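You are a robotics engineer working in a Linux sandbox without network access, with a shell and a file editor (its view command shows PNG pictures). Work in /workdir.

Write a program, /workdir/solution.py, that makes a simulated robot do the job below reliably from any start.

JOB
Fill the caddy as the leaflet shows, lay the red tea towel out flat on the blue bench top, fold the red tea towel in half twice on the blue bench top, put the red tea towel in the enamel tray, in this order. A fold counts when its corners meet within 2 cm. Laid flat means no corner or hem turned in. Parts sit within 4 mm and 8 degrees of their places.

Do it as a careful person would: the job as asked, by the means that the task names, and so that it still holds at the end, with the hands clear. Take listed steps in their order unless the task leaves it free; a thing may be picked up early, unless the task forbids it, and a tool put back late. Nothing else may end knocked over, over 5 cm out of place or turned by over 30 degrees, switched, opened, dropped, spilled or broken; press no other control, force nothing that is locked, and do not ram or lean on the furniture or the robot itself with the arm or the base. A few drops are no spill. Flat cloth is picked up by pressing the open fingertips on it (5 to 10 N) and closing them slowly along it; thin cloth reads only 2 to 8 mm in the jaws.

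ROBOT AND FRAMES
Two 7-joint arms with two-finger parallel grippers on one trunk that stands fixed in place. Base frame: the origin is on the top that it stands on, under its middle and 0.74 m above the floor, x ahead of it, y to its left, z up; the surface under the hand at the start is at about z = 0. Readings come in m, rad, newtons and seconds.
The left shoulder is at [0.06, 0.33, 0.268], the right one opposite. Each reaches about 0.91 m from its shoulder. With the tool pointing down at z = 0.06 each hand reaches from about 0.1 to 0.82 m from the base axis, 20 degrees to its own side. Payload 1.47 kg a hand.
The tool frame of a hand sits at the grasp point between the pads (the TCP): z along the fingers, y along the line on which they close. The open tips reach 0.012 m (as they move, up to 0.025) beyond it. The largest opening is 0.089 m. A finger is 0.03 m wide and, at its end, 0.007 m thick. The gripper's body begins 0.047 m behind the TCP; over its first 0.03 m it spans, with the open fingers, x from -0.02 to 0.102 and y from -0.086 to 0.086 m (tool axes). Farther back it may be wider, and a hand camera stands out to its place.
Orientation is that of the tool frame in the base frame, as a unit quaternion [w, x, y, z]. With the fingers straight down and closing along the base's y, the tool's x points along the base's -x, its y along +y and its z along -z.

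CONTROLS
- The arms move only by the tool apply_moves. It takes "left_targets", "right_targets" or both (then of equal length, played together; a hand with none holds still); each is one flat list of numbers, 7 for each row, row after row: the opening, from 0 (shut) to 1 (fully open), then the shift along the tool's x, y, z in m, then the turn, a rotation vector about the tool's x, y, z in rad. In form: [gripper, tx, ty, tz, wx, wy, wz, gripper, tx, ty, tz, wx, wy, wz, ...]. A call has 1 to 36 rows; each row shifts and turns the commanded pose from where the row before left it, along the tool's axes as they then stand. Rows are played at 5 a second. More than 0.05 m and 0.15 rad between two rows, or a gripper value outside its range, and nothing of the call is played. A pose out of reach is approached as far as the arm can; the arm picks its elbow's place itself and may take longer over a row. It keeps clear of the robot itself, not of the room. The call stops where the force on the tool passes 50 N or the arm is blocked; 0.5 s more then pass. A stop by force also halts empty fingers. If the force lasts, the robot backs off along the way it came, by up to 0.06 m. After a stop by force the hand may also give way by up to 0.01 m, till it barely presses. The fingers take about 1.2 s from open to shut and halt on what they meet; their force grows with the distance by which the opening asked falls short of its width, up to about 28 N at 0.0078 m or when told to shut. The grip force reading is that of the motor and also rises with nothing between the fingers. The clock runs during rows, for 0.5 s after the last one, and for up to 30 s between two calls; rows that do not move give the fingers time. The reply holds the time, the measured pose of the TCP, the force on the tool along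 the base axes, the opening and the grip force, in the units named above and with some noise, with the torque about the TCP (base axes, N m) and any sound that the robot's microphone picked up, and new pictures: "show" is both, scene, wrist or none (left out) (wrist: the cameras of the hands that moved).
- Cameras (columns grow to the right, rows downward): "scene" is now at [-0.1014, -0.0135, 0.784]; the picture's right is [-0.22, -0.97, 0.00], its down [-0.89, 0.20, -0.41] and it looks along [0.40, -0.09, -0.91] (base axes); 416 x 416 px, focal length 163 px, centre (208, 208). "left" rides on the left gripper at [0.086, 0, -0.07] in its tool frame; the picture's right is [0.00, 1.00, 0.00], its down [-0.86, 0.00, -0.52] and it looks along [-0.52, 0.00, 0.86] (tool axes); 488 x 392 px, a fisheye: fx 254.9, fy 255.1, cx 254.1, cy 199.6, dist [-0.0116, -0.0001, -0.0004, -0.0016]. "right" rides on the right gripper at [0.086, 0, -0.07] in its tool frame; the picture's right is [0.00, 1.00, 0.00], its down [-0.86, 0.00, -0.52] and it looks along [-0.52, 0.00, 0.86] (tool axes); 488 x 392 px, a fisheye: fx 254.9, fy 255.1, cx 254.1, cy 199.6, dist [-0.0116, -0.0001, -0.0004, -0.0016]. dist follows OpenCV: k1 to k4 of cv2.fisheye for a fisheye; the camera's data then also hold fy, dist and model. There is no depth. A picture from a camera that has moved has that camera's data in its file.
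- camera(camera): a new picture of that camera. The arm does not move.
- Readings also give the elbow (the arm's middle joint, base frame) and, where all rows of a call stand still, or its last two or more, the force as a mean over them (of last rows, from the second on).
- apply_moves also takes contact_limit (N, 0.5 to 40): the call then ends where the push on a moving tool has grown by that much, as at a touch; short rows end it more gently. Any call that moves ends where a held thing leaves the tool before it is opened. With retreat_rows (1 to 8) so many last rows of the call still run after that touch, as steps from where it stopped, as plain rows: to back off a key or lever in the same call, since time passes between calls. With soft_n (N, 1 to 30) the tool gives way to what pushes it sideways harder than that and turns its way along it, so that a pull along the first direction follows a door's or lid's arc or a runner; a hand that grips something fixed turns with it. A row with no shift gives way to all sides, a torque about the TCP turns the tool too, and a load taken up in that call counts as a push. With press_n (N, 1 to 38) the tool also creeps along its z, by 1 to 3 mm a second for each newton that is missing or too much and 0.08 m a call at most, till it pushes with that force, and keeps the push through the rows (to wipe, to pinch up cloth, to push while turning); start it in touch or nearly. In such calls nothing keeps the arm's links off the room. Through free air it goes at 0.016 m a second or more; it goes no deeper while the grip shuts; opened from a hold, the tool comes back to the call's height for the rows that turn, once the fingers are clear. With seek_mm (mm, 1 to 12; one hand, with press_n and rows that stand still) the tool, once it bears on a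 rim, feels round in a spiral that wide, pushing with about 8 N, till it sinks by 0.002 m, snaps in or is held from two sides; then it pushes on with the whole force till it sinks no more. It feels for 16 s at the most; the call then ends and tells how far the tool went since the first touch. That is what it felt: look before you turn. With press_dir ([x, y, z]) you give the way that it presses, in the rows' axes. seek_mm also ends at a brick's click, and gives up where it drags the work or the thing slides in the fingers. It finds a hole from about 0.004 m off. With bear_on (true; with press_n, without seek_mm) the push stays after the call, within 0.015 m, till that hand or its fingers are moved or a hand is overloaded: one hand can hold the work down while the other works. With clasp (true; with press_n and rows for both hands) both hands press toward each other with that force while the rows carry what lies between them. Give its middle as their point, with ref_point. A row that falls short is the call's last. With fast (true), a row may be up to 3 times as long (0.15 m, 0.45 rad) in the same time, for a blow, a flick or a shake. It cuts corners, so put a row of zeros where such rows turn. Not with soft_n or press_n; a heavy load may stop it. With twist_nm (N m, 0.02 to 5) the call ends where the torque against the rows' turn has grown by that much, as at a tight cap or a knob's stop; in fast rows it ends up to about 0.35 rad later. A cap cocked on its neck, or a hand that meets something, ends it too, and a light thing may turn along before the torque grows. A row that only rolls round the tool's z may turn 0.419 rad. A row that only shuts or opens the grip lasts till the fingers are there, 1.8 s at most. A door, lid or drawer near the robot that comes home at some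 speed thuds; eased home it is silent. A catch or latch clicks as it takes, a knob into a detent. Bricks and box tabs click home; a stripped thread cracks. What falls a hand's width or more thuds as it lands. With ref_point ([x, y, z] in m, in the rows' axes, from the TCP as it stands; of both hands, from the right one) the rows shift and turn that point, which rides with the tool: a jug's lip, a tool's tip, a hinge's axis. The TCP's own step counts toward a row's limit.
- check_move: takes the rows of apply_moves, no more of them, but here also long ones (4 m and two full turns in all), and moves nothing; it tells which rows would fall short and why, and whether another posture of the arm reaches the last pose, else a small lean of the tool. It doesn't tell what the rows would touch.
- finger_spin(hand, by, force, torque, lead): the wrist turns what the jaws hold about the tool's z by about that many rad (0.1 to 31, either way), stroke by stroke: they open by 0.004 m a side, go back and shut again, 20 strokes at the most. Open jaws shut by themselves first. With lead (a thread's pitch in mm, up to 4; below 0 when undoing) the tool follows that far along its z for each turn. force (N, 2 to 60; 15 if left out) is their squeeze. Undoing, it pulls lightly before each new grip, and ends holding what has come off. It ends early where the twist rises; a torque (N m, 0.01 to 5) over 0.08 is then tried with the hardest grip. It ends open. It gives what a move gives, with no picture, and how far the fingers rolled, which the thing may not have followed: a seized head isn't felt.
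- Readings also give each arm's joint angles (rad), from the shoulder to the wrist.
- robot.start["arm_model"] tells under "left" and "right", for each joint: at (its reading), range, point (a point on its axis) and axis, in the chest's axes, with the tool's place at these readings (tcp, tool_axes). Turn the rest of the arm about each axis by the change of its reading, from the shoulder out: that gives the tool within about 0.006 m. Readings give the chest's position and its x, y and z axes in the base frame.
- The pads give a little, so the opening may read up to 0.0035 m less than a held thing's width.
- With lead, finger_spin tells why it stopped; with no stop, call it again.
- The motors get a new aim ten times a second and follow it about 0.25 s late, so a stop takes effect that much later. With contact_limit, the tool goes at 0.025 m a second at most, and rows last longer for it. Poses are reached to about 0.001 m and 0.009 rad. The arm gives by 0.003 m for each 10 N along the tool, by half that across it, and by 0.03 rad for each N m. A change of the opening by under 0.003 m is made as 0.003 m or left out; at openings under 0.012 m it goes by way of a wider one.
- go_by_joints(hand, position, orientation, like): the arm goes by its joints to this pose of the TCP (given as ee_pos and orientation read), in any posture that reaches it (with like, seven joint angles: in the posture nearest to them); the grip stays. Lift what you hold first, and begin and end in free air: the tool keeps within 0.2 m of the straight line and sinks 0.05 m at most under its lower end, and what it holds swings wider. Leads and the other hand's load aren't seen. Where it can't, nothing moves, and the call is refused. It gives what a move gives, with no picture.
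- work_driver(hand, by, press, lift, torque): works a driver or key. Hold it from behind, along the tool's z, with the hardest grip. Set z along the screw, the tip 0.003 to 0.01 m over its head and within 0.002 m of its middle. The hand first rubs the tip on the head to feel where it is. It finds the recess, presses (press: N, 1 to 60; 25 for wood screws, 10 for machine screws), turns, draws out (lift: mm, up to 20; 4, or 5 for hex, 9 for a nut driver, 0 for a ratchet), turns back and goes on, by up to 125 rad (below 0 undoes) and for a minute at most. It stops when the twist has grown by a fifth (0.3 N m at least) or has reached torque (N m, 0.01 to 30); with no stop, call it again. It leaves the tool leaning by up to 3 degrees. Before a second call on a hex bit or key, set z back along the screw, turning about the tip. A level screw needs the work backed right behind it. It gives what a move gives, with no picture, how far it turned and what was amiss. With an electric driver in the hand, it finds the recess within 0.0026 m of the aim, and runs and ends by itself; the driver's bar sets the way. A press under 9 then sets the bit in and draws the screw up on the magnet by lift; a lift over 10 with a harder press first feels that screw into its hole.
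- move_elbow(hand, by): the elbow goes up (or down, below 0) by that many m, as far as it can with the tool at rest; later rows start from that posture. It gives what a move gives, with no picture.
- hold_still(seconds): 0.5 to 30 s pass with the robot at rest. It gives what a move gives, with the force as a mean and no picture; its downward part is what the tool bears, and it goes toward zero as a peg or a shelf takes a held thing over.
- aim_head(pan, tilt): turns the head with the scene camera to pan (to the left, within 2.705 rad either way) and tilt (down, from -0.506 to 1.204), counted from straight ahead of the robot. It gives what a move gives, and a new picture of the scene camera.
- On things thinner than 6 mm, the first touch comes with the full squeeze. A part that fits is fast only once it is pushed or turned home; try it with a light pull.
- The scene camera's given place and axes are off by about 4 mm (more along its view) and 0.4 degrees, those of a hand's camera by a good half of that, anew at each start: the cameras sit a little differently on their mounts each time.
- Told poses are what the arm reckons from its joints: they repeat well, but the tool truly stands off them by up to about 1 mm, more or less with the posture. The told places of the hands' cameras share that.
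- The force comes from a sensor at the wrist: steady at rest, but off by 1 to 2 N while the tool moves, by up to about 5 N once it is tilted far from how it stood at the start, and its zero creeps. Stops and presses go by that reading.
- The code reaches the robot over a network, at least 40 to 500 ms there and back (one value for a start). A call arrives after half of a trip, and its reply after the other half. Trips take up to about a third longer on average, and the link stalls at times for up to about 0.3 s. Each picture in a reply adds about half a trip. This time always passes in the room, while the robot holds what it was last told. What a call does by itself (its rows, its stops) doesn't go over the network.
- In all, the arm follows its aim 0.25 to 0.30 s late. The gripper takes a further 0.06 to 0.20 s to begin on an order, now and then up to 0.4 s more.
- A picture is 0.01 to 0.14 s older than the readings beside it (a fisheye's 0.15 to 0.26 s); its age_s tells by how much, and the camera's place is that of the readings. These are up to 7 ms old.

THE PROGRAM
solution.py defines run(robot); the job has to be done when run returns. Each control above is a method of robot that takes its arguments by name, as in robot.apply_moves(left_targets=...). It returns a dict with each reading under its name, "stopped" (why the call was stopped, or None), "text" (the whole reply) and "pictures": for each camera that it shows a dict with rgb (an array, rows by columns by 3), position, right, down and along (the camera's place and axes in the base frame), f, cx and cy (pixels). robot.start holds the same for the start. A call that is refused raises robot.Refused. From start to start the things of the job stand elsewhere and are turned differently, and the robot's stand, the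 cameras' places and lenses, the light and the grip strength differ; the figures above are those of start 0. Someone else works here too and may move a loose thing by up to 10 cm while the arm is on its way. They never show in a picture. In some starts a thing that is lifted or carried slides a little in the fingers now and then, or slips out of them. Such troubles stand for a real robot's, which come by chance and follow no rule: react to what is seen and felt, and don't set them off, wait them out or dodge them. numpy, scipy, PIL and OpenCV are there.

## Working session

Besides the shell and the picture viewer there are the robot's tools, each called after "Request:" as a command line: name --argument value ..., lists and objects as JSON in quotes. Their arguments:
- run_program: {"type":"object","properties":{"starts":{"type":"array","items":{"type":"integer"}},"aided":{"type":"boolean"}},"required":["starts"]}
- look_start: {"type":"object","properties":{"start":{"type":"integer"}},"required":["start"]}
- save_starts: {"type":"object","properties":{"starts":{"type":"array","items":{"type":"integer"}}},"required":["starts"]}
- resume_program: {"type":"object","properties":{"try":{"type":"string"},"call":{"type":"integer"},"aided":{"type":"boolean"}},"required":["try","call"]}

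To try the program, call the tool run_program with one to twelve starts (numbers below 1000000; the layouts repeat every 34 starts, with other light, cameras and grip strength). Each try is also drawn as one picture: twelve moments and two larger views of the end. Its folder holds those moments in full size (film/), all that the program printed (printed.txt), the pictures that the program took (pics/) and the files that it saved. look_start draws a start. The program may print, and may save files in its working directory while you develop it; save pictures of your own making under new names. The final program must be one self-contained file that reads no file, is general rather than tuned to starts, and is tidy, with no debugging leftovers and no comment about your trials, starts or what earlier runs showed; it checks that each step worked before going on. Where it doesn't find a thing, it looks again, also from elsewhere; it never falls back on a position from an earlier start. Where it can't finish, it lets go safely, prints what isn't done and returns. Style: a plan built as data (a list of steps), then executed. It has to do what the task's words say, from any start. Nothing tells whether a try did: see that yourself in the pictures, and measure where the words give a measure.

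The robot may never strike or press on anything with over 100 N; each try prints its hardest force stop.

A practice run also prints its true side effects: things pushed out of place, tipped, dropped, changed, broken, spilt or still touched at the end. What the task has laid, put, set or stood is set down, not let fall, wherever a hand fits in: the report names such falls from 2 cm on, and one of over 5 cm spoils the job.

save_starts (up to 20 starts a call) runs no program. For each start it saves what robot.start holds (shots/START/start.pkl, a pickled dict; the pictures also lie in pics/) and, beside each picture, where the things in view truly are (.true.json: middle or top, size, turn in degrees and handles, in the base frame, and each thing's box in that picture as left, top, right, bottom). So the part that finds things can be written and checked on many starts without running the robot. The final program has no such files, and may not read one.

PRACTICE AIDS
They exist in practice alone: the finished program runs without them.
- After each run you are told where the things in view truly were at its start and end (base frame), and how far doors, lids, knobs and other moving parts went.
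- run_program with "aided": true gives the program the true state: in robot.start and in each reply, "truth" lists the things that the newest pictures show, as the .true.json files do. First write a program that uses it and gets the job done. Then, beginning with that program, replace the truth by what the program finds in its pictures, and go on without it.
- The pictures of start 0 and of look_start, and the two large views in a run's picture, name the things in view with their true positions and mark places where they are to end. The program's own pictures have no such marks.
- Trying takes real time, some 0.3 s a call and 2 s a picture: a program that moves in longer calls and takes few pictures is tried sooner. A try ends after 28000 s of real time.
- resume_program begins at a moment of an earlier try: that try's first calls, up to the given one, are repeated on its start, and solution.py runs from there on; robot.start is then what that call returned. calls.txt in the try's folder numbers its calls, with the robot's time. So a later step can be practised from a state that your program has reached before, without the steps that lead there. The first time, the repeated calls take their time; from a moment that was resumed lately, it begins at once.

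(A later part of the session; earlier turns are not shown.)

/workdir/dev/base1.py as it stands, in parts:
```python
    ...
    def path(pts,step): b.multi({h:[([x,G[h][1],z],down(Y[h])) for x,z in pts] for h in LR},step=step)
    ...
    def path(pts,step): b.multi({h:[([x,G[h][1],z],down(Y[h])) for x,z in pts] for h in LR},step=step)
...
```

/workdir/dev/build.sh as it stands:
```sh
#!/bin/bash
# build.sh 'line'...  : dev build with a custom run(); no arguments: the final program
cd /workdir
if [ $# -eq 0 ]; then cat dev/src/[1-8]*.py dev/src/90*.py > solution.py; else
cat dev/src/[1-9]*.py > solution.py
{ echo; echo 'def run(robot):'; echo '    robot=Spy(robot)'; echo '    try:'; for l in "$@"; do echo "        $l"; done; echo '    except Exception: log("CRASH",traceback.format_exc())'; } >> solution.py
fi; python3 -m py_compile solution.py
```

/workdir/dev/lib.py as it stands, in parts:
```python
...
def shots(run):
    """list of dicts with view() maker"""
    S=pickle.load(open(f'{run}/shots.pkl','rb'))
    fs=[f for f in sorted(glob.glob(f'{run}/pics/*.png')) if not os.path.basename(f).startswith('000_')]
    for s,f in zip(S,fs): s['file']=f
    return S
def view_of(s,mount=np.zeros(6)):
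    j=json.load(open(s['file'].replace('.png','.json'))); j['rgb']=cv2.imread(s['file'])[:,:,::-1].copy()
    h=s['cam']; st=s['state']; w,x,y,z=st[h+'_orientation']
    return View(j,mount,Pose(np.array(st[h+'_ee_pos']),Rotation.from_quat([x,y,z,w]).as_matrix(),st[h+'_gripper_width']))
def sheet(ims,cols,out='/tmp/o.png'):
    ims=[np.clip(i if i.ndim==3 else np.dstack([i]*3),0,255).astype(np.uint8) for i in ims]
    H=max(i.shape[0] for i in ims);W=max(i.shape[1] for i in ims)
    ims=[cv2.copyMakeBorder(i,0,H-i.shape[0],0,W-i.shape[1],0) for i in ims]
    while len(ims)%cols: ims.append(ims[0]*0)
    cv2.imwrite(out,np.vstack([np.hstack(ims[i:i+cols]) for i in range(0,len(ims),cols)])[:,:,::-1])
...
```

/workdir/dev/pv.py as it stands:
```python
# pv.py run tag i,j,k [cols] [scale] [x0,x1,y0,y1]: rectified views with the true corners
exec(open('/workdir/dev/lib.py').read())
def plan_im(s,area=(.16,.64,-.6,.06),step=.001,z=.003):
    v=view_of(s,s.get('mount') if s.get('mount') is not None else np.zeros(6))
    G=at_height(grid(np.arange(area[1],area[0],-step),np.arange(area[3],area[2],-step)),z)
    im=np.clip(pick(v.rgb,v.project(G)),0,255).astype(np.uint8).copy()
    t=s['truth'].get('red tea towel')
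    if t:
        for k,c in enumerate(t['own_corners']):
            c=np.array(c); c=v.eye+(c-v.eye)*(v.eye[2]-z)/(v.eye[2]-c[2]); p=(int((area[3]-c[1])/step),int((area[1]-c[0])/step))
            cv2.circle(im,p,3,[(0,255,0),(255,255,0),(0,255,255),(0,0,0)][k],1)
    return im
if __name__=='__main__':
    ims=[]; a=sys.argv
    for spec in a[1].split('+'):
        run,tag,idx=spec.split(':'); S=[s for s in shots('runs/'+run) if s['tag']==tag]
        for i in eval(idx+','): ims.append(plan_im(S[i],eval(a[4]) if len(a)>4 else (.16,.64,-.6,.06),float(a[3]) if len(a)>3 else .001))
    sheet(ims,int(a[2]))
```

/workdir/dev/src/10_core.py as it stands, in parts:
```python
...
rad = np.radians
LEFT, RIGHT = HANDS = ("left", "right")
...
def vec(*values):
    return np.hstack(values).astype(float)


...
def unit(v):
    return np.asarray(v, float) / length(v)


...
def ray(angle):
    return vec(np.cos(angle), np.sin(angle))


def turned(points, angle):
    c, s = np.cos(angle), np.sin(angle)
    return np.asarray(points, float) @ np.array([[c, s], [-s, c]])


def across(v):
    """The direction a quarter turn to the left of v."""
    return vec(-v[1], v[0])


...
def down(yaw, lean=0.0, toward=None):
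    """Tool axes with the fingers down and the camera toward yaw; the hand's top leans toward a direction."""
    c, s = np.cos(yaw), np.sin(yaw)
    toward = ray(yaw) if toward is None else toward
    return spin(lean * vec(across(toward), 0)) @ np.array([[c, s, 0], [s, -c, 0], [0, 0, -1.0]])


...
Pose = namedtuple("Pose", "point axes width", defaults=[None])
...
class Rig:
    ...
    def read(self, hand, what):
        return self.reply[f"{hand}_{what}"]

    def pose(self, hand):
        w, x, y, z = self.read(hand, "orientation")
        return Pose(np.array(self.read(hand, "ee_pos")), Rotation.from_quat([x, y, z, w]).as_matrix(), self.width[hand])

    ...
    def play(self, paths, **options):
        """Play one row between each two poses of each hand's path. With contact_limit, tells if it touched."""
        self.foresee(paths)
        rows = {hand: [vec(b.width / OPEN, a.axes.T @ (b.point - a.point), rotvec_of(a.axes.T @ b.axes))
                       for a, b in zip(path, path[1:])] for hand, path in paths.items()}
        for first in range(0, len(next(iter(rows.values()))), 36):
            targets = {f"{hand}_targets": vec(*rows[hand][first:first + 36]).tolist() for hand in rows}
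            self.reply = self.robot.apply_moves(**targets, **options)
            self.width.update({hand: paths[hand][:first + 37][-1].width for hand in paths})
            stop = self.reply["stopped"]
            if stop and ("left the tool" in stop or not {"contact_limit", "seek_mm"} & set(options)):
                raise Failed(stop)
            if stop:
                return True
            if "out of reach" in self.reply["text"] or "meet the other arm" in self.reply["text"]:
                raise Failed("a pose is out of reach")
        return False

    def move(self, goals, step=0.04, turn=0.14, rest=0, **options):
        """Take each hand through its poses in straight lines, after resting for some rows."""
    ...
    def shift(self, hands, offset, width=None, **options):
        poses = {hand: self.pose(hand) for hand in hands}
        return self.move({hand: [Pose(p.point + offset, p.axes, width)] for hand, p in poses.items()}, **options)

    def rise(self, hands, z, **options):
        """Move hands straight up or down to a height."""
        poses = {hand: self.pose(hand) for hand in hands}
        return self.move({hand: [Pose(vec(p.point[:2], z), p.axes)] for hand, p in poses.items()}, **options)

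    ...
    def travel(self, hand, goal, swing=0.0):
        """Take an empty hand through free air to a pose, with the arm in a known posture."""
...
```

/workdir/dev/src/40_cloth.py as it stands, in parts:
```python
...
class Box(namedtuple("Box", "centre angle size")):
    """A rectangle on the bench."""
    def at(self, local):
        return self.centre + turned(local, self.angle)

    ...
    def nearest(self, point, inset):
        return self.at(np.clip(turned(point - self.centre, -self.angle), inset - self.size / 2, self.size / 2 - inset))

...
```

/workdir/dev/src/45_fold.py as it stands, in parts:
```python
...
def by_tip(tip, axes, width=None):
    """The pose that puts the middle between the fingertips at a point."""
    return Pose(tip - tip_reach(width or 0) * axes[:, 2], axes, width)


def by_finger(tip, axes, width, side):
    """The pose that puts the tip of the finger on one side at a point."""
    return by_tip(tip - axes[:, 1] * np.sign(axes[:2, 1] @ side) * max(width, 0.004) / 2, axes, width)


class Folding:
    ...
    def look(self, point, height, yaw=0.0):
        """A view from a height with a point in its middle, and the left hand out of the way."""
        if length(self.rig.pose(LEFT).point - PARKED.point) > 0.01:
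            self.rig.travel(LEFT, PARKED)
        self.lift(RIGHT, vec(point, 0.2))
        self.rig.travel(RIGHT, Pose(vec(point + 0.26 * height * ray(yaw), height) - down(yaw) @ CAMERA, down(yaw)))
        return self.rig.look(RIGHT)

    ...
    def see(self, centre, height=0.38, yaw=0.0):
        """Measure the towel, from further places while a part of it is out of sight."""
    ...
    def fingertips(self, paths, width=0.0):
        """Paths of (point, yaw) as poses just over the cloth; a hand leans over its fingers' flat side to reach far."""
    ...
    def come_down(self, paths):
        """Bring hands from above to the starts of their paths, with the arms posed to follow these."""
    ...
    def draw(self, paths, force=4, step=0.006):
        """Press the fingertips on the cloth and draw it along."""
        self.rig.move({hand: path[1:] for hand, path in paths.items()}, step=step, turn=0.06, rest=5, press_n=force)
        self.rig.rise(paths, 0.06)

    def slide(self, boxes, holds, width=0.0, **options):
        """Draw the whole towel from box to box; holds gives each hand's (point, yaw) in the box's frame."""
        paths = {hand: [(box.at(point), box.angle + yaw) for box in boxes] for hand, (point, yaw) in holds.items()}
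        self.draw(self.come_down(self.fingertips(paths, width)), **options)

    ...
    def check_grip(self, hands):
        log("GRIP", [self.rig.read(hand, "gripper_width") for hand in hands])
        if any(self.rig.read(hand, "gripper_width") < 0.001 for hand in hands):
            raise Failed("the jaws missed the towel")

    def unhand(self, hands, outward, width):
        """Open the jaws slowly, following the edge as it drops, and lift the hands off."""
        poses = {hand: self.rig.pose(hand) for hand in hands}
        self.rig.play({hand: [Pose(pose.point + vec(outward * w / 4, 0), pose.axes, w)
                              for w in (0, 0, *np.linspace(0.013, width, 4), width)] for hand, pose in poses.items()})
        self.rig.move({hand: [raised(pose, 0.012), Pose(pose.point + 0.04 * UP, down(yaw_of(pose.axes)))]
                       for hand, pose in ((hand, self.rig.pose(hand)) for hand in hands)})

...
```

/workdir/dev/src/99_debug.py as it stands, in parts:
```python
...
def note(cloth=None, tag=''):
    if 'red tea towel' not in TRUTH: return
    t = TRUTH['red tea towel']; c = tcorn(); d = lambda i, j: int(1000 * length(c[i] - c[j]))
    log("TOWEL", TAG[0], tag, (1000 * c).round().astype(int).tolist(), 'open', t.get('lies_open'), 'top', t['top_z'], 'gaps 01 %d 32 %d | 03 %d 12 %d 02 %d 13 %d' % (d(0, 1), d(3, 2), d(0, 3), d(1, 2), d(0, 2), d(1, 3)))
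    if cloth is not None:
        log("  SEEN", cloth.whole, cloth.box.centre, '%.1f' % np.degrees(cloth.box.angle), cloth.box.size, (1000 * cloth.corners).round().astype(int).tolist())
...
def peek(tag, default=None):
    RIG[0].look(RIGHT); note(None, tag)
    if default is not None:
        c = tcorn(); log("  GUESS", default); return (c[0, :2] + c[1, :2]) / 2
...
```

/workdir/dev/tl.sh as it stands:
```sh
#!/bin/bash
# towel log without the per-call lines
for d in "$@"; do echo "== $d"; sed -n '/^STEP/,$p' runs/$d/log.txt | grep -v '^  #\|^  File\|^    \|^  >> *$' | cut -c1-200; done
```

```bash
cd /workdir && dev/tl.sh 066_start2 | cut -c1-150; python3 - <<'E'
exec(open('/workdir/dev/lib.py').read())
S=shots('runs/066_start2')
print([(s['n'],s['cam']) for s in S], len(glob.glob('runs/066_start2/pics/*.png')))
E
ls runs/066_start2/pics | head -8
```

```text
== 066_start2
STEP
TOWEL f1  [[571, -71, 1], [259, -76, 1], [257, -533, 1], [570, -528, 1]] open 1.0 top 0.005 gaps 01 312 32 313 | 03 457 12 457 02 558 13 548
  SEEN True [ 0.4103 -0.3073] -1.0 [0.32   0.4713] [[569, -76], [262, -77], [259, -532], [566, -526]]
GRIP [0.0048, 0.004]
TOWEL f1 pinched [[542, -73, 4], [262, -77, 1], [260, -535, 1], [539, -527, 3]] open 0.96 top 0.018 gaps 01 280 32 279 | 03 454 12 458 02 541 13 528
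TOWEL f1 s0.04 [[523, -69, 9], [244, -82, 1], [251, -537, 1], [520, -525, 10]] open 0.95 top 0.025 gaps 01 279 32 269 | 03 456 12 455 02 541 13 522
TOWEL f1 s0.24 [[479, -71, 59], [244, -82, 1], [251, -537, 1], [476, -527, 58]] open 0.8 top 0.073 gaps 01 242 32 232 | 03 456 12 455 02 522 13 505
TOWEL f1 s0.43 [[432, -72, 104], [244, -82, 1], [249, -537, 1], [429, -530, 102]] open 0.65 top 0.117 gaps 01 214 32 206 | 03 458 12 455 02 510 13 495
TOWEL f1 s0.52 [[412, -71, 105], [244, -82, 1], [249, -537, 1], [409, -529, 104]] open 0.62 top 0.118 gaps 01 197 32 190 | 03 458 12 455 02 504 13 487
TOWEL f1 s0.73 [[360, -73, 60], [245, -82, 1], [249, -537, 1], [356, -532, 59]] open 0.59 top 0.074 gaps 01 129 32 121 | 03 459 12 455 02 480 13 467
TOWEL f1 s0.85 [[330, -72, 36], [245, -82, 1], [249, -537, 1], [328, -532, 35]] open 0.58 top 0.049 gaps 01 92 32 86 | 03 460 12 455 02 473 13 458
TOWEL f1 s0.95 [[307, -73, 16], [245, -82, 1], [248, -537, 1], [303, -533, 15]] open 0.56 top 0.029 gaps 01 64 32 56 | 03 460 12 455 02 467 13 454
TOWEL f1 s1.00 [[295, -72, 16], [245, -82, 1], [248, -537, 1], [292, -533, 15]] open 0.53 top 0.029 gaps 01 53 32 46 | 03 461 12 455 02 467 13 453
TOWEL f1 released [[269, -73, 15], [245, -82, 1], [247, -537, 1], [268, -529, 19]] open 0.53 top 0.019 gaps 01 29 32 28 | 03 456 12 455 02 464 13 447
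TOWEL f1  [[264, -73, 11], [245, -82, 1], [248, -537, 1], [259, -530, 13]] open 0.53 top 0.017 gaps 01 23 32 17 | 03 457 12 455 02 464 13 448
  SEEN True [ 0.3225 -0.3127] 0.0 [0.167  0.4806] [[403, -86], [248, -84], [256, -537], [396, -552]]
[(2, 'right'), (4, 'right'), (9, 'right'), (11, 'right'), (13, 'right'), (15, 'right'), (17, 'right'), (19, 'right'), (20, 'left'), (22, 'right'), (23, 'left'), (25, 'right'), (27, 'right'), (30, 'right'), (31, 'left'), (39, 'right'), (41, 'right')] 18
206_right.json
206_right.png
208_right.json
208_right.png
210_right.json
210_right.png
216_right.json
216_right.png
```

```bash
cd /workdir && sed -i "s/    for s,f in zip(S,fs): s\['file'\]=f/    for s,f in zip(S,fs[-len(S):]): s['file']=f/" dev/lib.py && ls runs/066_start2/pics/*.png | xargs -n1 basename | tr '\n' ' ' && python3 - <<'E'
exec(open('/workdir/dev/lib.py').read())
S=shots('runs/066_start2')
sheet([view_of(S[i]).rgb for i in (7,8,9,10,13,14)],2)
E
```

```text
206_right.png 208_right.png 210_right.png 216_right.png 218_right.png 220_right.png 222_right.png 224_right.png 226_right.png 227_left.png 229_right.png 230_left.png 232_right.png 235_right.png 238_right.png 239_left.png 248_right.png 250_right.png 
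```

View /tmp/o.png

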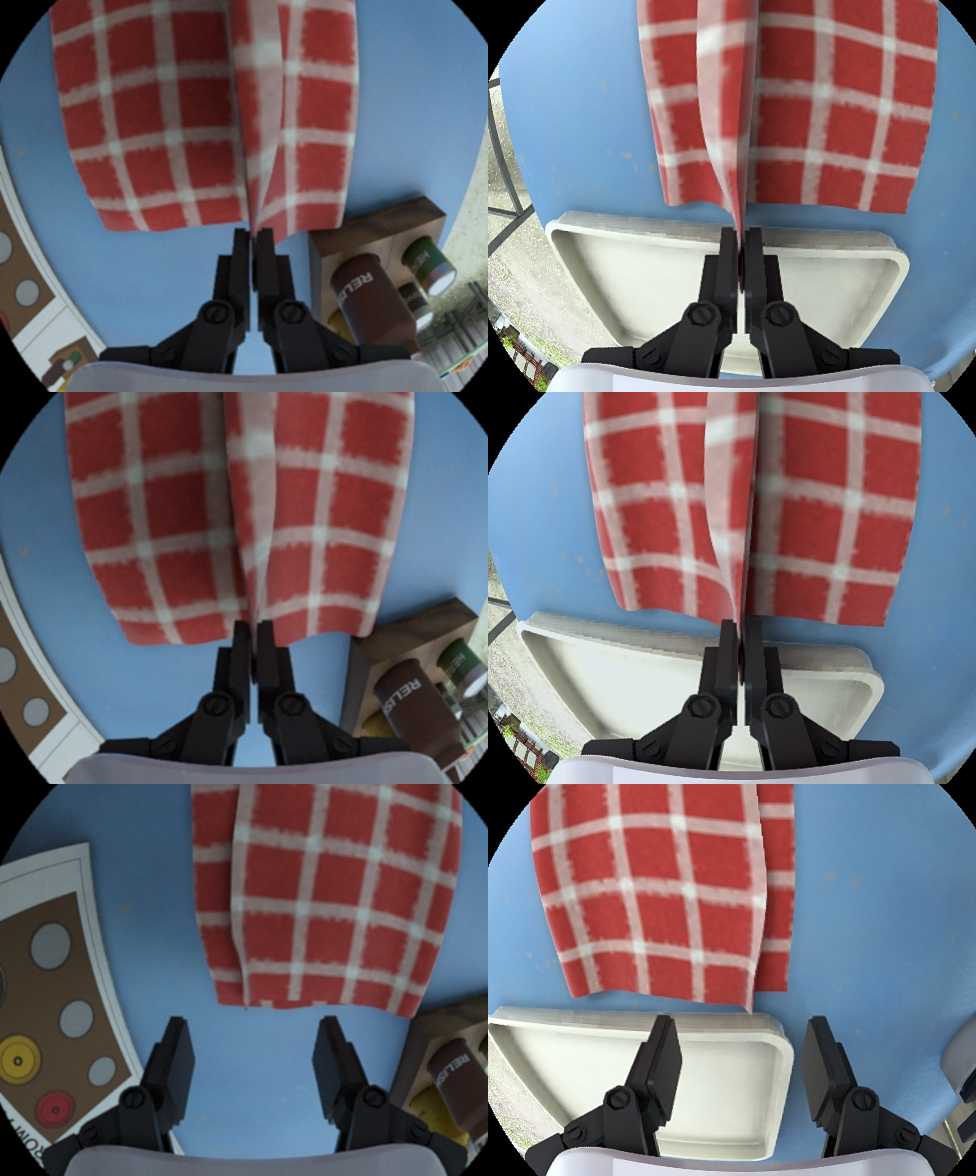

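```bash
cd /workdir && cat >> dev/src/97_exp.py <<'E'

def exp_turn(self):
    box = self.cloth.box
    middle, y = vec(self.edge - 0.19, self.tray.centre[1] - 0.28), self.tray.centre[1] - 0.28
    way = [box, Box(middle, box.angle, box.size), Box(middle, rad(90), box.size), Box(middle, rad(180), box.size),
           Box(vec(self.edge + 0.012 - box.size[0] / 2, y), rad(180), box.size)]
    self.slide(way, {RIGHT: ((0, 0), rad(-90))}, force=5, width=0.085, step=0.011)
    self.see(way[-1].centre, 0.28, rad(90))

def exp_transfer(self, inset=0.07):
    rig, box, corners = self.rig, self.cloth.box, self.cloth.corners
    ahead, left, yaw = ray(box.angle), across(ray(box.angle)), box.angle + rad(90)
    start, axes = box.at((box.size[0] / 2, box.size[1] / 2 - inset)), down(yaw, rad(30), ahead)
    def scoop(out, z, width=0.075): return by_finger(vec(start + out * ahead, z), axes, width, ahead)
    def tip(point, z, lean): return by_tip(vec(point, z), down(yaw, rad(lean), ahead))
    rig.travel(LEFT, Pose(vec(0.33, 0.5, 0.2), down(0)))
    rig.travel(RIGHT, Pose(vec(start, 0.15), down(yaw)))
    rig.move({RIGHT: [scoop(0.015, 0.03), scoop(0.015, -0.03), scoop(-0.011, -0.03)]}, step=0.02)
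    rig.move({RIGHT: [scoop(-0.011, -0.012), scoop(-0.016, -0.002), scoop(-0.024, 0.008)]}, step=0.005)
    rig.play({RIGHT: [scoop(-0.024, 0.008, width) for width in (*np.linspace(0.075, 0.014, 8), 0, 0)]})
    self.check_grip([RIGHT]); peek("scooped")
    rig.move({RIGHT: [tip(start - 0.02 * ahead, 0.03, 30), tip(start - 0.045 * ahead, 0.11, 15), tip(start - 0.11 * ahead, 0.2, 0), tip(start - 0.18 * ahead, 0.27, 0)]}, step=0.02, turn=0.1)
    peek("lifted"); rig.robot.camera(camera="scene")
    side = box.size[1] / 2 - inset
    yaw, ahead = self.tray.angle + rad(90), ray(self.tray.angle)
    rig.move({RIGHT: [tip(self.tray.at((-0.13, side)), 0.27, 0)]}, step=0.025, turn=0.1)
    peek("over"); rig.robot.camera(camera="scene")
    rig.move({RIGHT: [tip(self.tray.at((x, side)), z, lean) for x, z, lean in ((-0.115, 0.215, 0), (-0.05, 0.17, 5), (0.03, 0.1, 15), (0.075, 0.045, 25), (0.088, 0.022, 25))]}, step=0.015, turn=0.1)
    peek("laid")
    self.unhand([RIGHT], ahead, 0.04)
    self.see(self.tray.centre, 0.3, rad(90))
E
sed -i 's/^PARKED = .*/PARKED = Pose(vec(0.33, 0.5, 0.2), down(0))/' dev/src/45_fold.py
python3 - <<'E'
import re
p='/workdir/dev/src/10_core.py'; s=open(p).read()
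s=s.replace('''            stop = self.reply["stopped"]
            if stop and ("left the tool" in stop or not''','''            stop = self.reply["stopped"]
            if stop and "left the tool" in stop and all(self.width[hand] for hand in paths):
                return self.move({hand: path[first + 1:][-1:] for hand, path in paths.items()}, **options)
            if stop and ("left the tool" in stop or not''')
open(p,'w').write(s)
E
dev/build.sh 'rig=Rig(robot)' 'w=dev_resume(rig); TAG[0]="t"; log("STEP")' 'w.see(vec(0.41,w.tray.centre[1]-0.24),0.28,rad(90))' 'exp_turn(w); exp_transfer(w)'
```

```text
(no output)
```

Request:
resume_program --try "065_start2" --call 213 --aided true

```text
start 2: the program ran to its end; ended at 485 s after 30 calls; force stops 0; side effects: none; picture: runs/067_start2/film.png
truly, at the start (base frame, m): sauce caddy middle [0.481, -0.634, 0.017], turned 99.0 degrees; tomato sauce bottle middle [0.223, -0.537, 0.065], turned 164.0 degrees; mustard bottle middle [0.32, -0.835, 0.065], turned 127.0 degrees; relish bottle middle [0.25, -0.711, 0.065], turned 68.0 degrees; salt pot middle [0.521, -0.788, 0.035], turned -81.0 degrees; pepper pot middle [0.414, -0.846, 0.035], turned 29.0 degrees; herb pot middle [0.307, -0.634, 0.035], turned -90.0 degrees; red tea towel middle [0.318, -0.291, 0.003], its own corners [[0.39, -0.25, 0.002], [0.133, -0.088, 0.004], [0.307, -0.316, 0.002], [0.498, -0.494, 0.004]], 72% lying open; blue bench top top [0.24, -0.3, 0.0], turned 90.0 degrees; towel tray top [0.395, 0.045, 0.004], turned 90.0 degrees; leaflet middle [0.069, -0.622, 0.133], turned 87.0 degrees; enamel tray middle [0.395, 0.045, 0.015], turned 90.0 degrees
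truly, at the end (base frame, m): sauce caddy middle [0.48, -0.636, 0.017], turned 100.0 degrees; mustard bottle middle [0.45, -0.639, 0.073], turned 121.0 degrees; relish bottle middle [0.439, -0.577, 0.073], turned 62.0 degrees; pepper pot middle [0.513, -0.63, 0.043], turned 23.0 degrees; herb pot middle [0.503, -0.569, 0.043], turned -95.0 degrees; red tea towel middle [0.399, 0.049, 0.009], its own corners [[0.516, 0.117, 0.008], [0.513, 0.119, 0.005], [0.511, 0.12, 0.009], [0.513, 0.102, 0.008]], 27% lying open; blue bench top top [0.24, -0.3, 0.0], turned 90.0 degrees; towel tray top [0.395, 0.045, 0.004], turned 90.0 degrees; enamel tray middle [0.395, 0.045, 0.015], turned 90.0 degrees
```

```bash
cd /workdir && dev/tl.sh 067_start2 | cut -c1-150; grep '  #' runs/067_start2/log.txt | cut -c1-110 | sed -n '4,22p'; python3 - <<'E'
exec(open('/workdir/dev/lib.py').read())
fs=sorted(glob.glob('runs/067_start2/pics/*.png'))
ims=[cv2.imread(f)[:,:,::-1] for f in fs]
print([os.path.basename(f) for f in fs])
sheet(ims[-9:],3)
E
```

```text
== 067_start2
STEP
TOWEL t  [[305, -268, 5], [308, -272, 1], [308, -269, 6], [305, -253, 4]] open 0.27 top 0.022 gaps 01 6 32 16 | 03 15 12 5 02 3 13 19
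  SEEN True [ 0.4159 -0.1966] 2.5 [0.2348 0.1778] [[527, -108], [295, -117], [308, -272], [535, -277]]
TOWEL t  [[608, -172, 4], [606, -169, 1], [605, -170, 5], [607, -186, 4]] open 0.28 top 0.021 gaps 01 4 32 16 | 03 14 12 4 02 3 13 17
  SEEN True [ 0.4937 -0.2445] -1.5 [0.2355 0.1801] [[607, -171], [380, -154], [376, -327], [609, -319]]
GRIP [0.0048]
TOWEL t scooped [[601, -173, 23], [607, -173, 10], [602, -170, 25], [600, -187, 26]] open 0.26 top 0.03 gaps 01 14 32 17 | 03 14 12 16 02 3 13 22
TOWEL t lifted [[434, -169, 287], [452, -171, 279], [433, -164, 288], [435, -182, 288]] open 0.08 top 0.29 gaps 01 19 32 18 | 03 13 12 22 02 5 13 22
TOWEL t over [[266, 118, 290], [284, 117, 283], [265, 123, 292], [268, 105, 291]] open 0.08 top 0.293 gaps 01 19 32 18 | 03 13 12 21 02 5 13 21
TOWEL t laid [[497, 116, 37], [508, 114, 23], [497, 120, 39], [495, 103, 39]] open 0.25 top 0.043 gaps 01 17 32 17 | 03 13 12 20 02 4 13 23
TOWEL t  [[516, 117, 8], [513, 119, 5], [511, 120, 9], [513, 102, 8]] open 0.27 top 0.028 gaps 01 4 32 18 | 03 15 12 4 02 5 13 17
  SEEN True [0.3987 0.0488] -1.5 [0.2395 0.1891] [[516, 116], [288, 145], [277, -35], [515, -46]]
  #4 go_by r [0.4161, -0.1964, 0.1201] F [-0.2, -0.2, 0.2] w 0.0504 0.2 t 430.5 elb [ 0.07 -0.32  0.56]
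  #5 apply r [0.4157, -0.1968, 0.0228] F [-0.2, -0.2, 0.2] w 0.0852 0.1 t 432.0 elb [ 0.15 -0.3   0.55]
  #6 apply r [0.4102, -0.2351, 0.0176] F [-0.2, -0.1, 4.1] w 0.0844 1.4 t 440.0 elb [ 0.14 -0.31  0.55]
  #7 apply r [0.4931, -0.2355, 0.0172] F [-1.9, 0.4, 5.5] w 0.0848 2.2 t 447.5 elb [ 0.2  -0.32  0.53]
  #8 apply r [0.4929, -0.2352, 0.0584] F [-0.2, -0.4, 0.3] w 0.084 0.0 t 448.6 elb [ 0.17 -0.32  0.54]
  #9 apply r [0.4934, -0.2343, 0.2] F [0.1, 0.0, -0.2] w 0.084 0.2 t 450.1 elb [ 0.09 -0.32  0.56]
  #10 go_by r [0.4941, -0.2482, 0.2101] F [-0.2, -0.1, 0.3] w 0.084 0.1 t 451.3 elb [ 0.09 -0.32  0.56]
  #11 pic 1 right
  #12 go_by l [0.3304, 0.4999, 0.2] F [0.5, 0.1, -0.5] w 0.0844 0.0 t 452.7 elb [-0.02  0.28  0.55]
  #13 go_by r [0.6117, -0.228, 0.1495] F [0.0, -0.1, 0.3] w 0.084 0.0 t 454.3 elb [ 0.22 -0.3   0.52]
  #14 apply r [0.5785, -0.2266, 0.0053] F [-0.9, -1.0, 0.2] w 0.0748 0.0 t 457.0 elb [ 0.32 -0.29  0.41]
  #15 apply r [0.5644, -0.2258, 0.0409] F [-0.5, -0.6, 0.6] w 0.0748 0.1 t 459.7 elb [ 0.31 -0.3   0.43]
  #16 apply r [0.5995, -0.227, 0.0325] F [-2.2, -1.1, 3.9] w 0.0048 28.2 t 462.2 elb [ 0.33 -0.29  0.39]
  #17 pic 2 right
  #18 apply r [0.4307, -0.222, 0.2936] F [0.2, -0.6, -0.3] w 0.0044 27.7 t 466.8 elb [ 0.02 -0.33  0.56]
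  #19 pic 3 right
  #20 pic 4 scene
  #21 apply r [0.2644, 0.0649, 0.2964] F [-0.2, -0.6, -0.2] w 0.0044 28.0 t 470.9 elb [ 0.05 -0.3   0.56]
  #22 pic 5 right
['253_right.png', '256_right.png', '265_right.png', '272_right.png', '274_right.png', '275_scene.png', '277_right.png', '278_scene.png', '280_right.png', '285_right.png']
```

View /tmp/o.png

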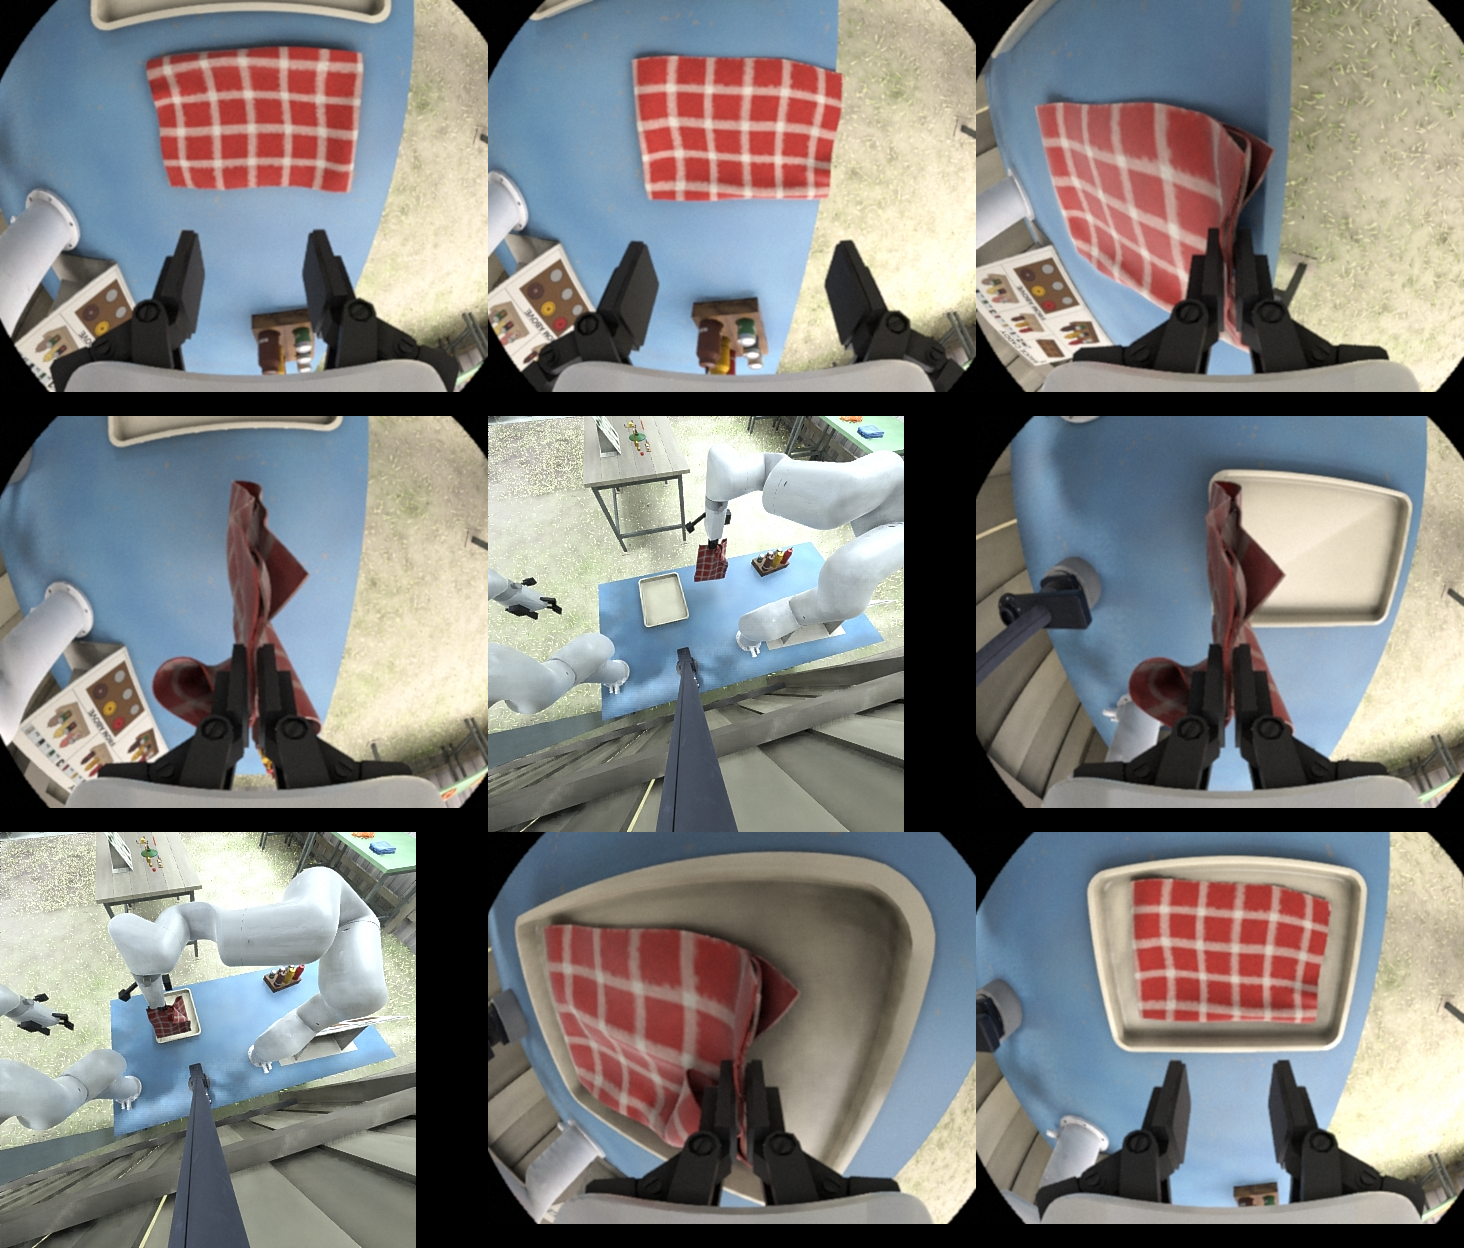

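```bash
cd /workdir && python3 dev/pv.py 065_start11:lay_flat:4,5,11+065_start29:lay_flat:5+065_start4:lay_flat:5+065_start6:lay_flat:5 3 0.0012 "(.19,.63,-.58,.08)"
```

```text
(no output)
```

View /tmp/o.png

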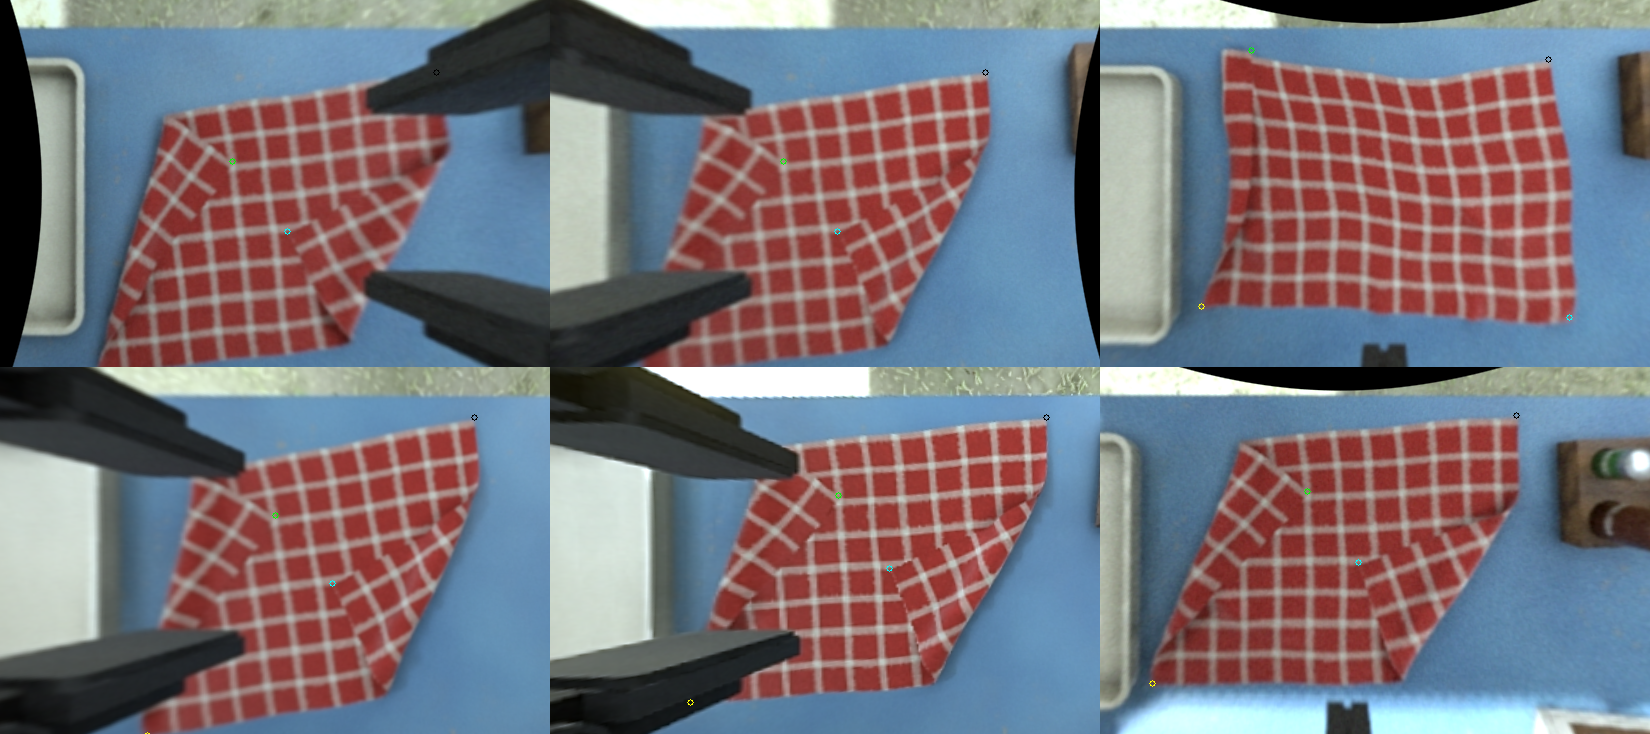

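```bash
cd /workdir && grep -n -A26 "FLAP depth 0.116" runs/065_start11/log.txt | cut -c1-130 | head -24; sed -n '100,135p' runs/065_start11/calls.txt | cut -c1-100 | tail -14
```

```text
192:FLAP depth 0.116 [ 0.4839 -0.2321] [0.3907 0.9205]
193-  #127 apply r [0.4162, -0.3927, 0.1196] F [-0.1, 0.4, 0.1] w 0.0 22.4 t 257.3 elb [ 0.05 -0.34  0.57]
194-  #128 go_by r [0.4158, -0.393, 0.1192] F [0.0, 0.0, -0.4] w 0.0 23.2 t 258.7 elb [ 0.06 -0.33  0.57]
195-  #129 apply l [0.4705, -0.1421, 0.1186] F [0.0, 0.1, -0.4] w 0.0 23.0 t 260.1 elb [0.2  0.17 0.47]
196-  #130 go_by l [0.4908, -0.2172, 0.1206] F [-0.3, 0.4, -0.3] w 0.0 22.2 t 261.9 elb [0.22 0.13 0.41]
197-  #131 apply l [0.4905, -0.2157, 0.0334] F [0.1, 0.2, -0.6] w 0.0 22.7 t 263.9 elb [0.23 0.12 0.39]
198-  #131 apply r [0.4153, -0.3929, 0.0343] F [0.0, 0.2, 0.1] w 0.0 22.7 t 263.9 elb [ 0.13 -0.34  0.56]
199-  #132 apply r [0.4165, -0.3933, 0.0255] F [-2.7, 0.7, 10.6] w 0.0 23.0 t 265.9 elb [ 0.14 -0.34  0.55]
200-  #133 apply l [0.5545, -0.0696, 0.027] F [-1.0, -2.9, 6.6] w 0.0 22.2 t 270.7 elb [0.25 0.18 0.44]
201-  #134 apply l [0.5527, -0.0649, 0.0525] F [-0.3, 0.2, -0.4] w 0.0 22.8 t 271.9 elb [0.24 0.18 0.45]
202-  #135 apply l [0.5552, -0.069, 0.0572] F [0.2, 0.1, -0.3] w 0.0 22.6 t 275.3 elb [0.24 0.18 0.45]
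203-  #136 apply r [0.4152, -0.3927, 0.0768] F [-0.5, 0.2, -0.1] w 0.0 22.5 t 276.7 elb [ 0.09 -0.34  0.56]
204-  #137 apply l [0.5545, -0.0693, 0.1989] F [0.3, 0.5, -0.4] w 0.0 22.7 t 278.5 elb [0.22 0.2  0.49]
205-  #138 go_by l [0.3598, 0.3602, 0.2002] F [0.0, 0.0, -0.4] w 0.0 22.3 t 281.1 elb [-0.05  0.32  0.54]
206-  #139 apply r [0.4119, -0.2576, 0.1997] F [-0.1, 0.0, -0.2] w 0.0 22.6 t 283.5 elb [ 0.01 -0.32  0.56]
207-  #140 go_by r [0.426, -0.2576, 0.31] F [0.1, 0.3, -0.3] w 0.0 23.2 t 285.1 elb [ 0.01 -0.34  0.56]
208-  #141 pic 29 right
209-  #142 go_by r [0.4, -0.145, 0.3096] F [-0.1, 0.2, -0.1] w 0.0 23.1 t 288.6 elb [ 0.02 -0.35  0.56]
210-  #143 pic 30 right
211-TOWEL lay_flat  [[567, -97, 3], [267, -47, 10], [248, -485, 1], [559, -460, 1]] open 0.86 top 0.018 gaps 01 304 32 312 | 03 36
212-  SEEN True [ 0.4068 -0.2766] -3.5 [0.3124 0.4426] [[567, -70], [265, -45], [246, -484], [553, -459]]
213-FLAPS [np.float64(0.01), np.float64(0.01), np.float64(0.018), np.float64(0.034)] [0.037  0.0139 0.012  0.0283]
214-FLAP depth 0.034 [ 0.5386 -0.4417] [ 0.2672 -0.9636]
215-  #144 go_by r [0.542, -0.4538, 0.12] F [-0.2, 0.1, -0.1] w 0.0 22.0 t 292.3 elb [ 0.17 -0.36  0.54]
122 243.8 s apply_moves
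123 249.0 s apply_moves
124 250.3 s apply_moves
125 253.8 s apply_moves
126 255.2 s apply_moves
127 257.3 s apply_moves
128 258.7 s go_by_joints
129 260.1 s apply_moves
130 261.9 s go_by_joints
131 263.9 s apply_moves
132 265.9 s apply_moves
133 270.7 s apply_moves
134 271.9 s apply_moves
135 275.3 s apply_moves
```

```bash
cd /workdir && cat >> dev/src/97_exp.py <<'E'

def exp_sweeps(self, strokes):
    rig = self.rig
    def show(tag): rig.look(LEFT); note(None, tag)
    show("before")
    for a, b, z, yaw in strokes:
        a, b = vec(a), vec(b); axes = rig.pose(LEFT).axes if yaw is None else down(rad(yaw), rad(5), vec(0, 1))
        rig.move({LEFT: [by_tip(vec(a, 0.035), axes), by_tip(vec(a, z), axes), by_tip(vec(b, z), axes)]}, step=0.02)
        show("end")
        rig.move({LEFT: [by_tip(vec(b - 0.01 * unit(b - a), 0.04), axes)]}, step=0.02)
        show("lifted")
E
dev/build.sh 'rig=Rig(robot)' 'w=dev_resume(rig); TAG[0]="s"; log("STEP")' 'exp_sweeps(w, [((0.55,-0.14),(0.55,-0.045),0.005,0), ((0.42,-0.14),(0.42,-0.045),0.005,0)])'
```

```text
(no output)
```

Request:
resume_program --try "065_start11" --call 134 --aided true

```text
start 11: the program ran to its end; ended at 285 s after 9 calls; force stops 0; side effects: red towel is still touched; picture: runs/068_start11/film.png
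truly, at the start (base frame, m): sauce caddy middle [0.512, -0.637, 0.017], turned 93.0 degrees; tomato sauce bottle middle [0.344, -0.475, 0.065], turned 144.0 degrees; mustard bottle middle [0.334, -0.633, 0.065], turned -9.0 degrees; relish bottle middle [0.301, -0.559, 0.065], turned -144.0 degrees; salt pot middle [0.391, -0.752, 0.035], turned -5.0 degrees; pepper pot middle [0.327, -0.784, 0.035], turned -114.0 degrees; herb pot middle [0.394, -0.572, 0.035], turned -89.0 degrees; red tea towel middle [0.364, -0.24, 0.003], its own corners [[0.436, -0.199, 0.002], [0.18, -0.036, 0.004], [0.352, -0.265, 0.002], [0.543, -0.443, 0.004]], 72% lying open; blue bench top top [0.24, -0.25, 0.0], turned 90.0 degrees; towel tray top [0.395, 0.095, 0.004], turned 90.0 degrees; leaflet middle [0.08, -0.7, 0.133], turned 93.0 degrees; enamel tray middle [0.395, 0.095, 0.015], turned 90.0 degrees
truly, at the end (base frame, m): sauce caddy middle [0.511, -0.637, 0.017], turned 93.0 degrees; tomato sauce bottle middle [0.483, -0.704, 0.073], turned 147.0 degrees; red tea towel middle [0.403, -0.258, 0.001], its own corners [[0.563, -0.021, 0.001], [0.26, -0.036, 0.001], [0.247, -0.485, 0.001], [0.559, -0.459, 0.001]], 94% lying open; blue bench top top [0.24, -0.25, 0.0], turned 90.0 degrees; towel tray top [0.395, 0.095, 0.004], turned 90.0 degrees; enamel tray middle [0.395, 0.095, 0.015], turned 90.0 degrees
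```

```bash
cd /workdir && dev/tl.sh 068_start11 | cut -c1-150; grep '  #.*apply' runs/068_start11/log.txt | cut -c1-110; python3 - <<'E'
exec(open('/workdir/dev/lib.py').read())
fs=sorted(glob.glob('runs/068_start11/pics/*.png'))
sheet([cv2.imread(f)[:,:,::-1] for f in fs[-5:]],3)
E
```

```text
== 068_start11
STEP
TOWEL s before [[567, -97, 3], [267, -47, 10], [247, -485, 1], [559, -459, 1]] open 0.86 top 0.018 gaps 01 304 32 313 | 03 362 12 438 02 502 13 505
TOWEL s end [[568, -83, 4], [268, -47, 12], [247, -485, 1], [559, -459, 1]] open 0.86 top 0.019 gaps 01 302 32 313 | 03 376 12 438 02 514 13 504
TOWEL s lifted [[567, -95, 3], [267, -47, 10], [247, -485, 1], [559, -459, 1]] open 0.86 top 0.018 gaps 01 303 32 313 | 03 364 12 438 02 504 13 505
TOWEL s end [[560, -27, 27], [265, -33, 1], [247, -485, 1], [559, -459, 1]] open 0.92 top 0.027 gaps 01 296 32 313 | 03 432 12 452 02 555 13 517
TOWEL s lifted [[563, -21, 1], [260, -36, 1], [247, -485, 1], [559, -459, 1]] open 0.94 top 0.015 gaps 01 303 32 313 | 03 438 12 449 02 561 13 518
  #2 apply l [0.5505, -0.0443, 0.0325] F [-0.1, -0.1, -0.3] w 0.0 22.5 t 275.7 elb [0.23 0.18 0.46]
  #4 apply l [0.5501, -0.052, 0.0654] F [0.4, 0.2, -0.4] w 0.0 22.8 t 277.7 elb [0.23 0.18 0.47]
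  #6 apply l [0.4204, -0.0433, 0.0312] F [0.2, 0.4, -0.5] w 0.0 22.3 t 282.5 elb [0.17 0.2  0.51]
  #8 apply l [0.42, -0.0528, 0.0662] F [0.3, 0.2, -0.1] w 0.0 23.1 t 284.6 elb [0.16 0.21 0.52]
```

View /tmp/o.png

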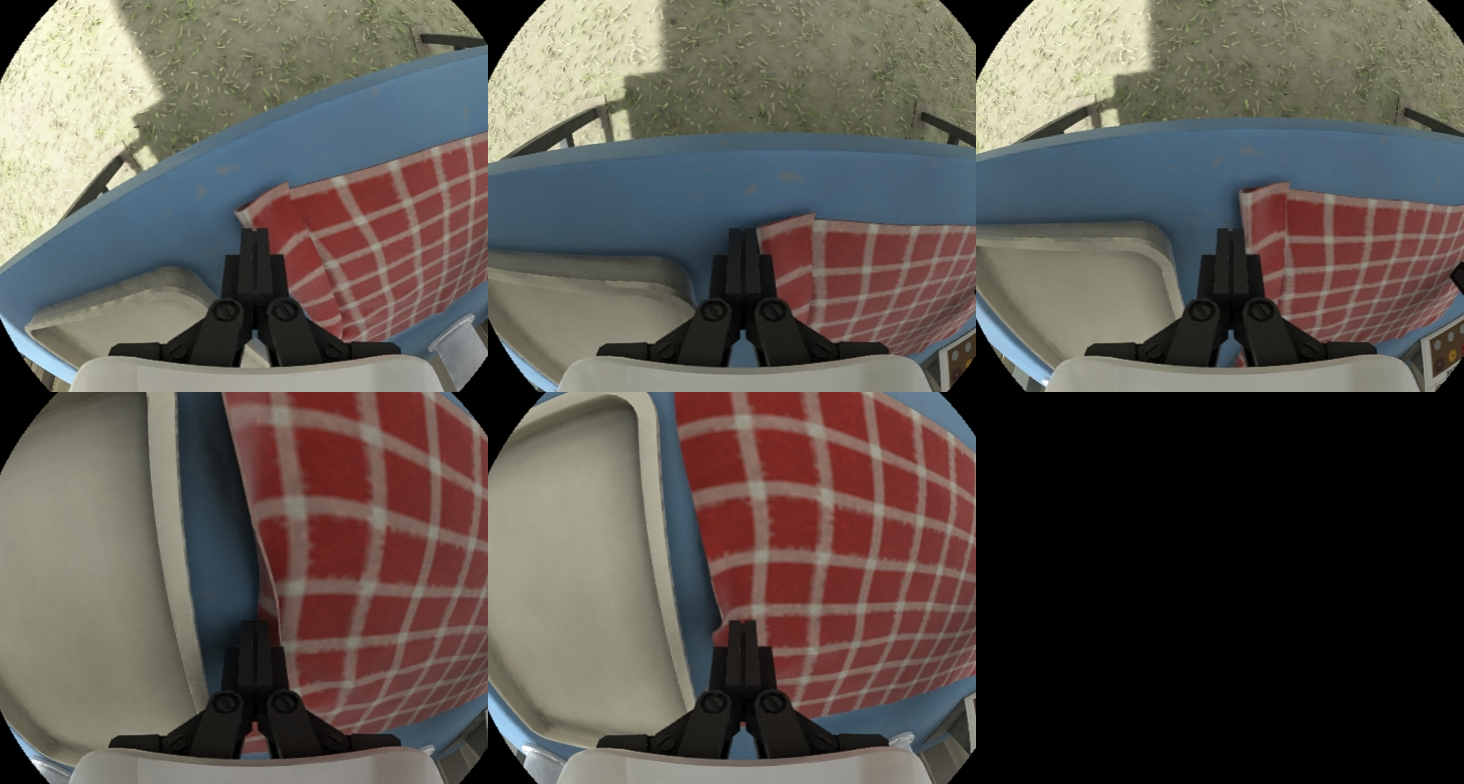

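```bash
cd /workdir && cat >> dev/src/97_exp.py <<'E'

def exp_flap(self, flap, angle, way=((0.05, 0.008), (0.02, 0.012)), land=(0, 0), sweep=False):
    rig, (depth, corner, outward) = self.rig, flap
    box = self.cloth.box
    signs = np.sign(turned(outward, -box.angle))
    tip = corner - (2 * depth - 0.017) * outward
    pin = box.nearest(corner - max(0.39, 2 * depth + 0.15) * outward, inset=0.04)
    yaw = box.angle
    hand, other = (LEFT, RIGHT) if outward[1] > 0 else (RIGHT, LEFT)
    points = [tip + 0.014 * outward + land, *(corner - turned(signs * w, box.angle) for w in way)]
    paths = self.come_down(self.fingertips({hand: [(p, yaw) for p in points], other: [(pin, yaw)]}))
    rig.shift([other], 0, rest=4, press_n=8, bear_on=True)
    self.draw({hand: paths[hand]}, step=0.012)
    rig.rise([other], 0.08)
    rig.look(hand); note(None, "dragged")
E
dev/build.sh 'rig=Rig(robot)' 'w=dev_resume(rig); TAG[0]="s"; log("STEP")' 'w.cloth=namedtuple("C","box")(Box(vec(0.4105,-0.258),0.0,TOWEL_SIZE))' 'exp_flap(w, Flap(0.116,vec(0.5679,-0.0342),vec(0.3907,0.9205)),0)' 'w.see(vec(0.41,-0.258))'
```

```text
(no output)
```

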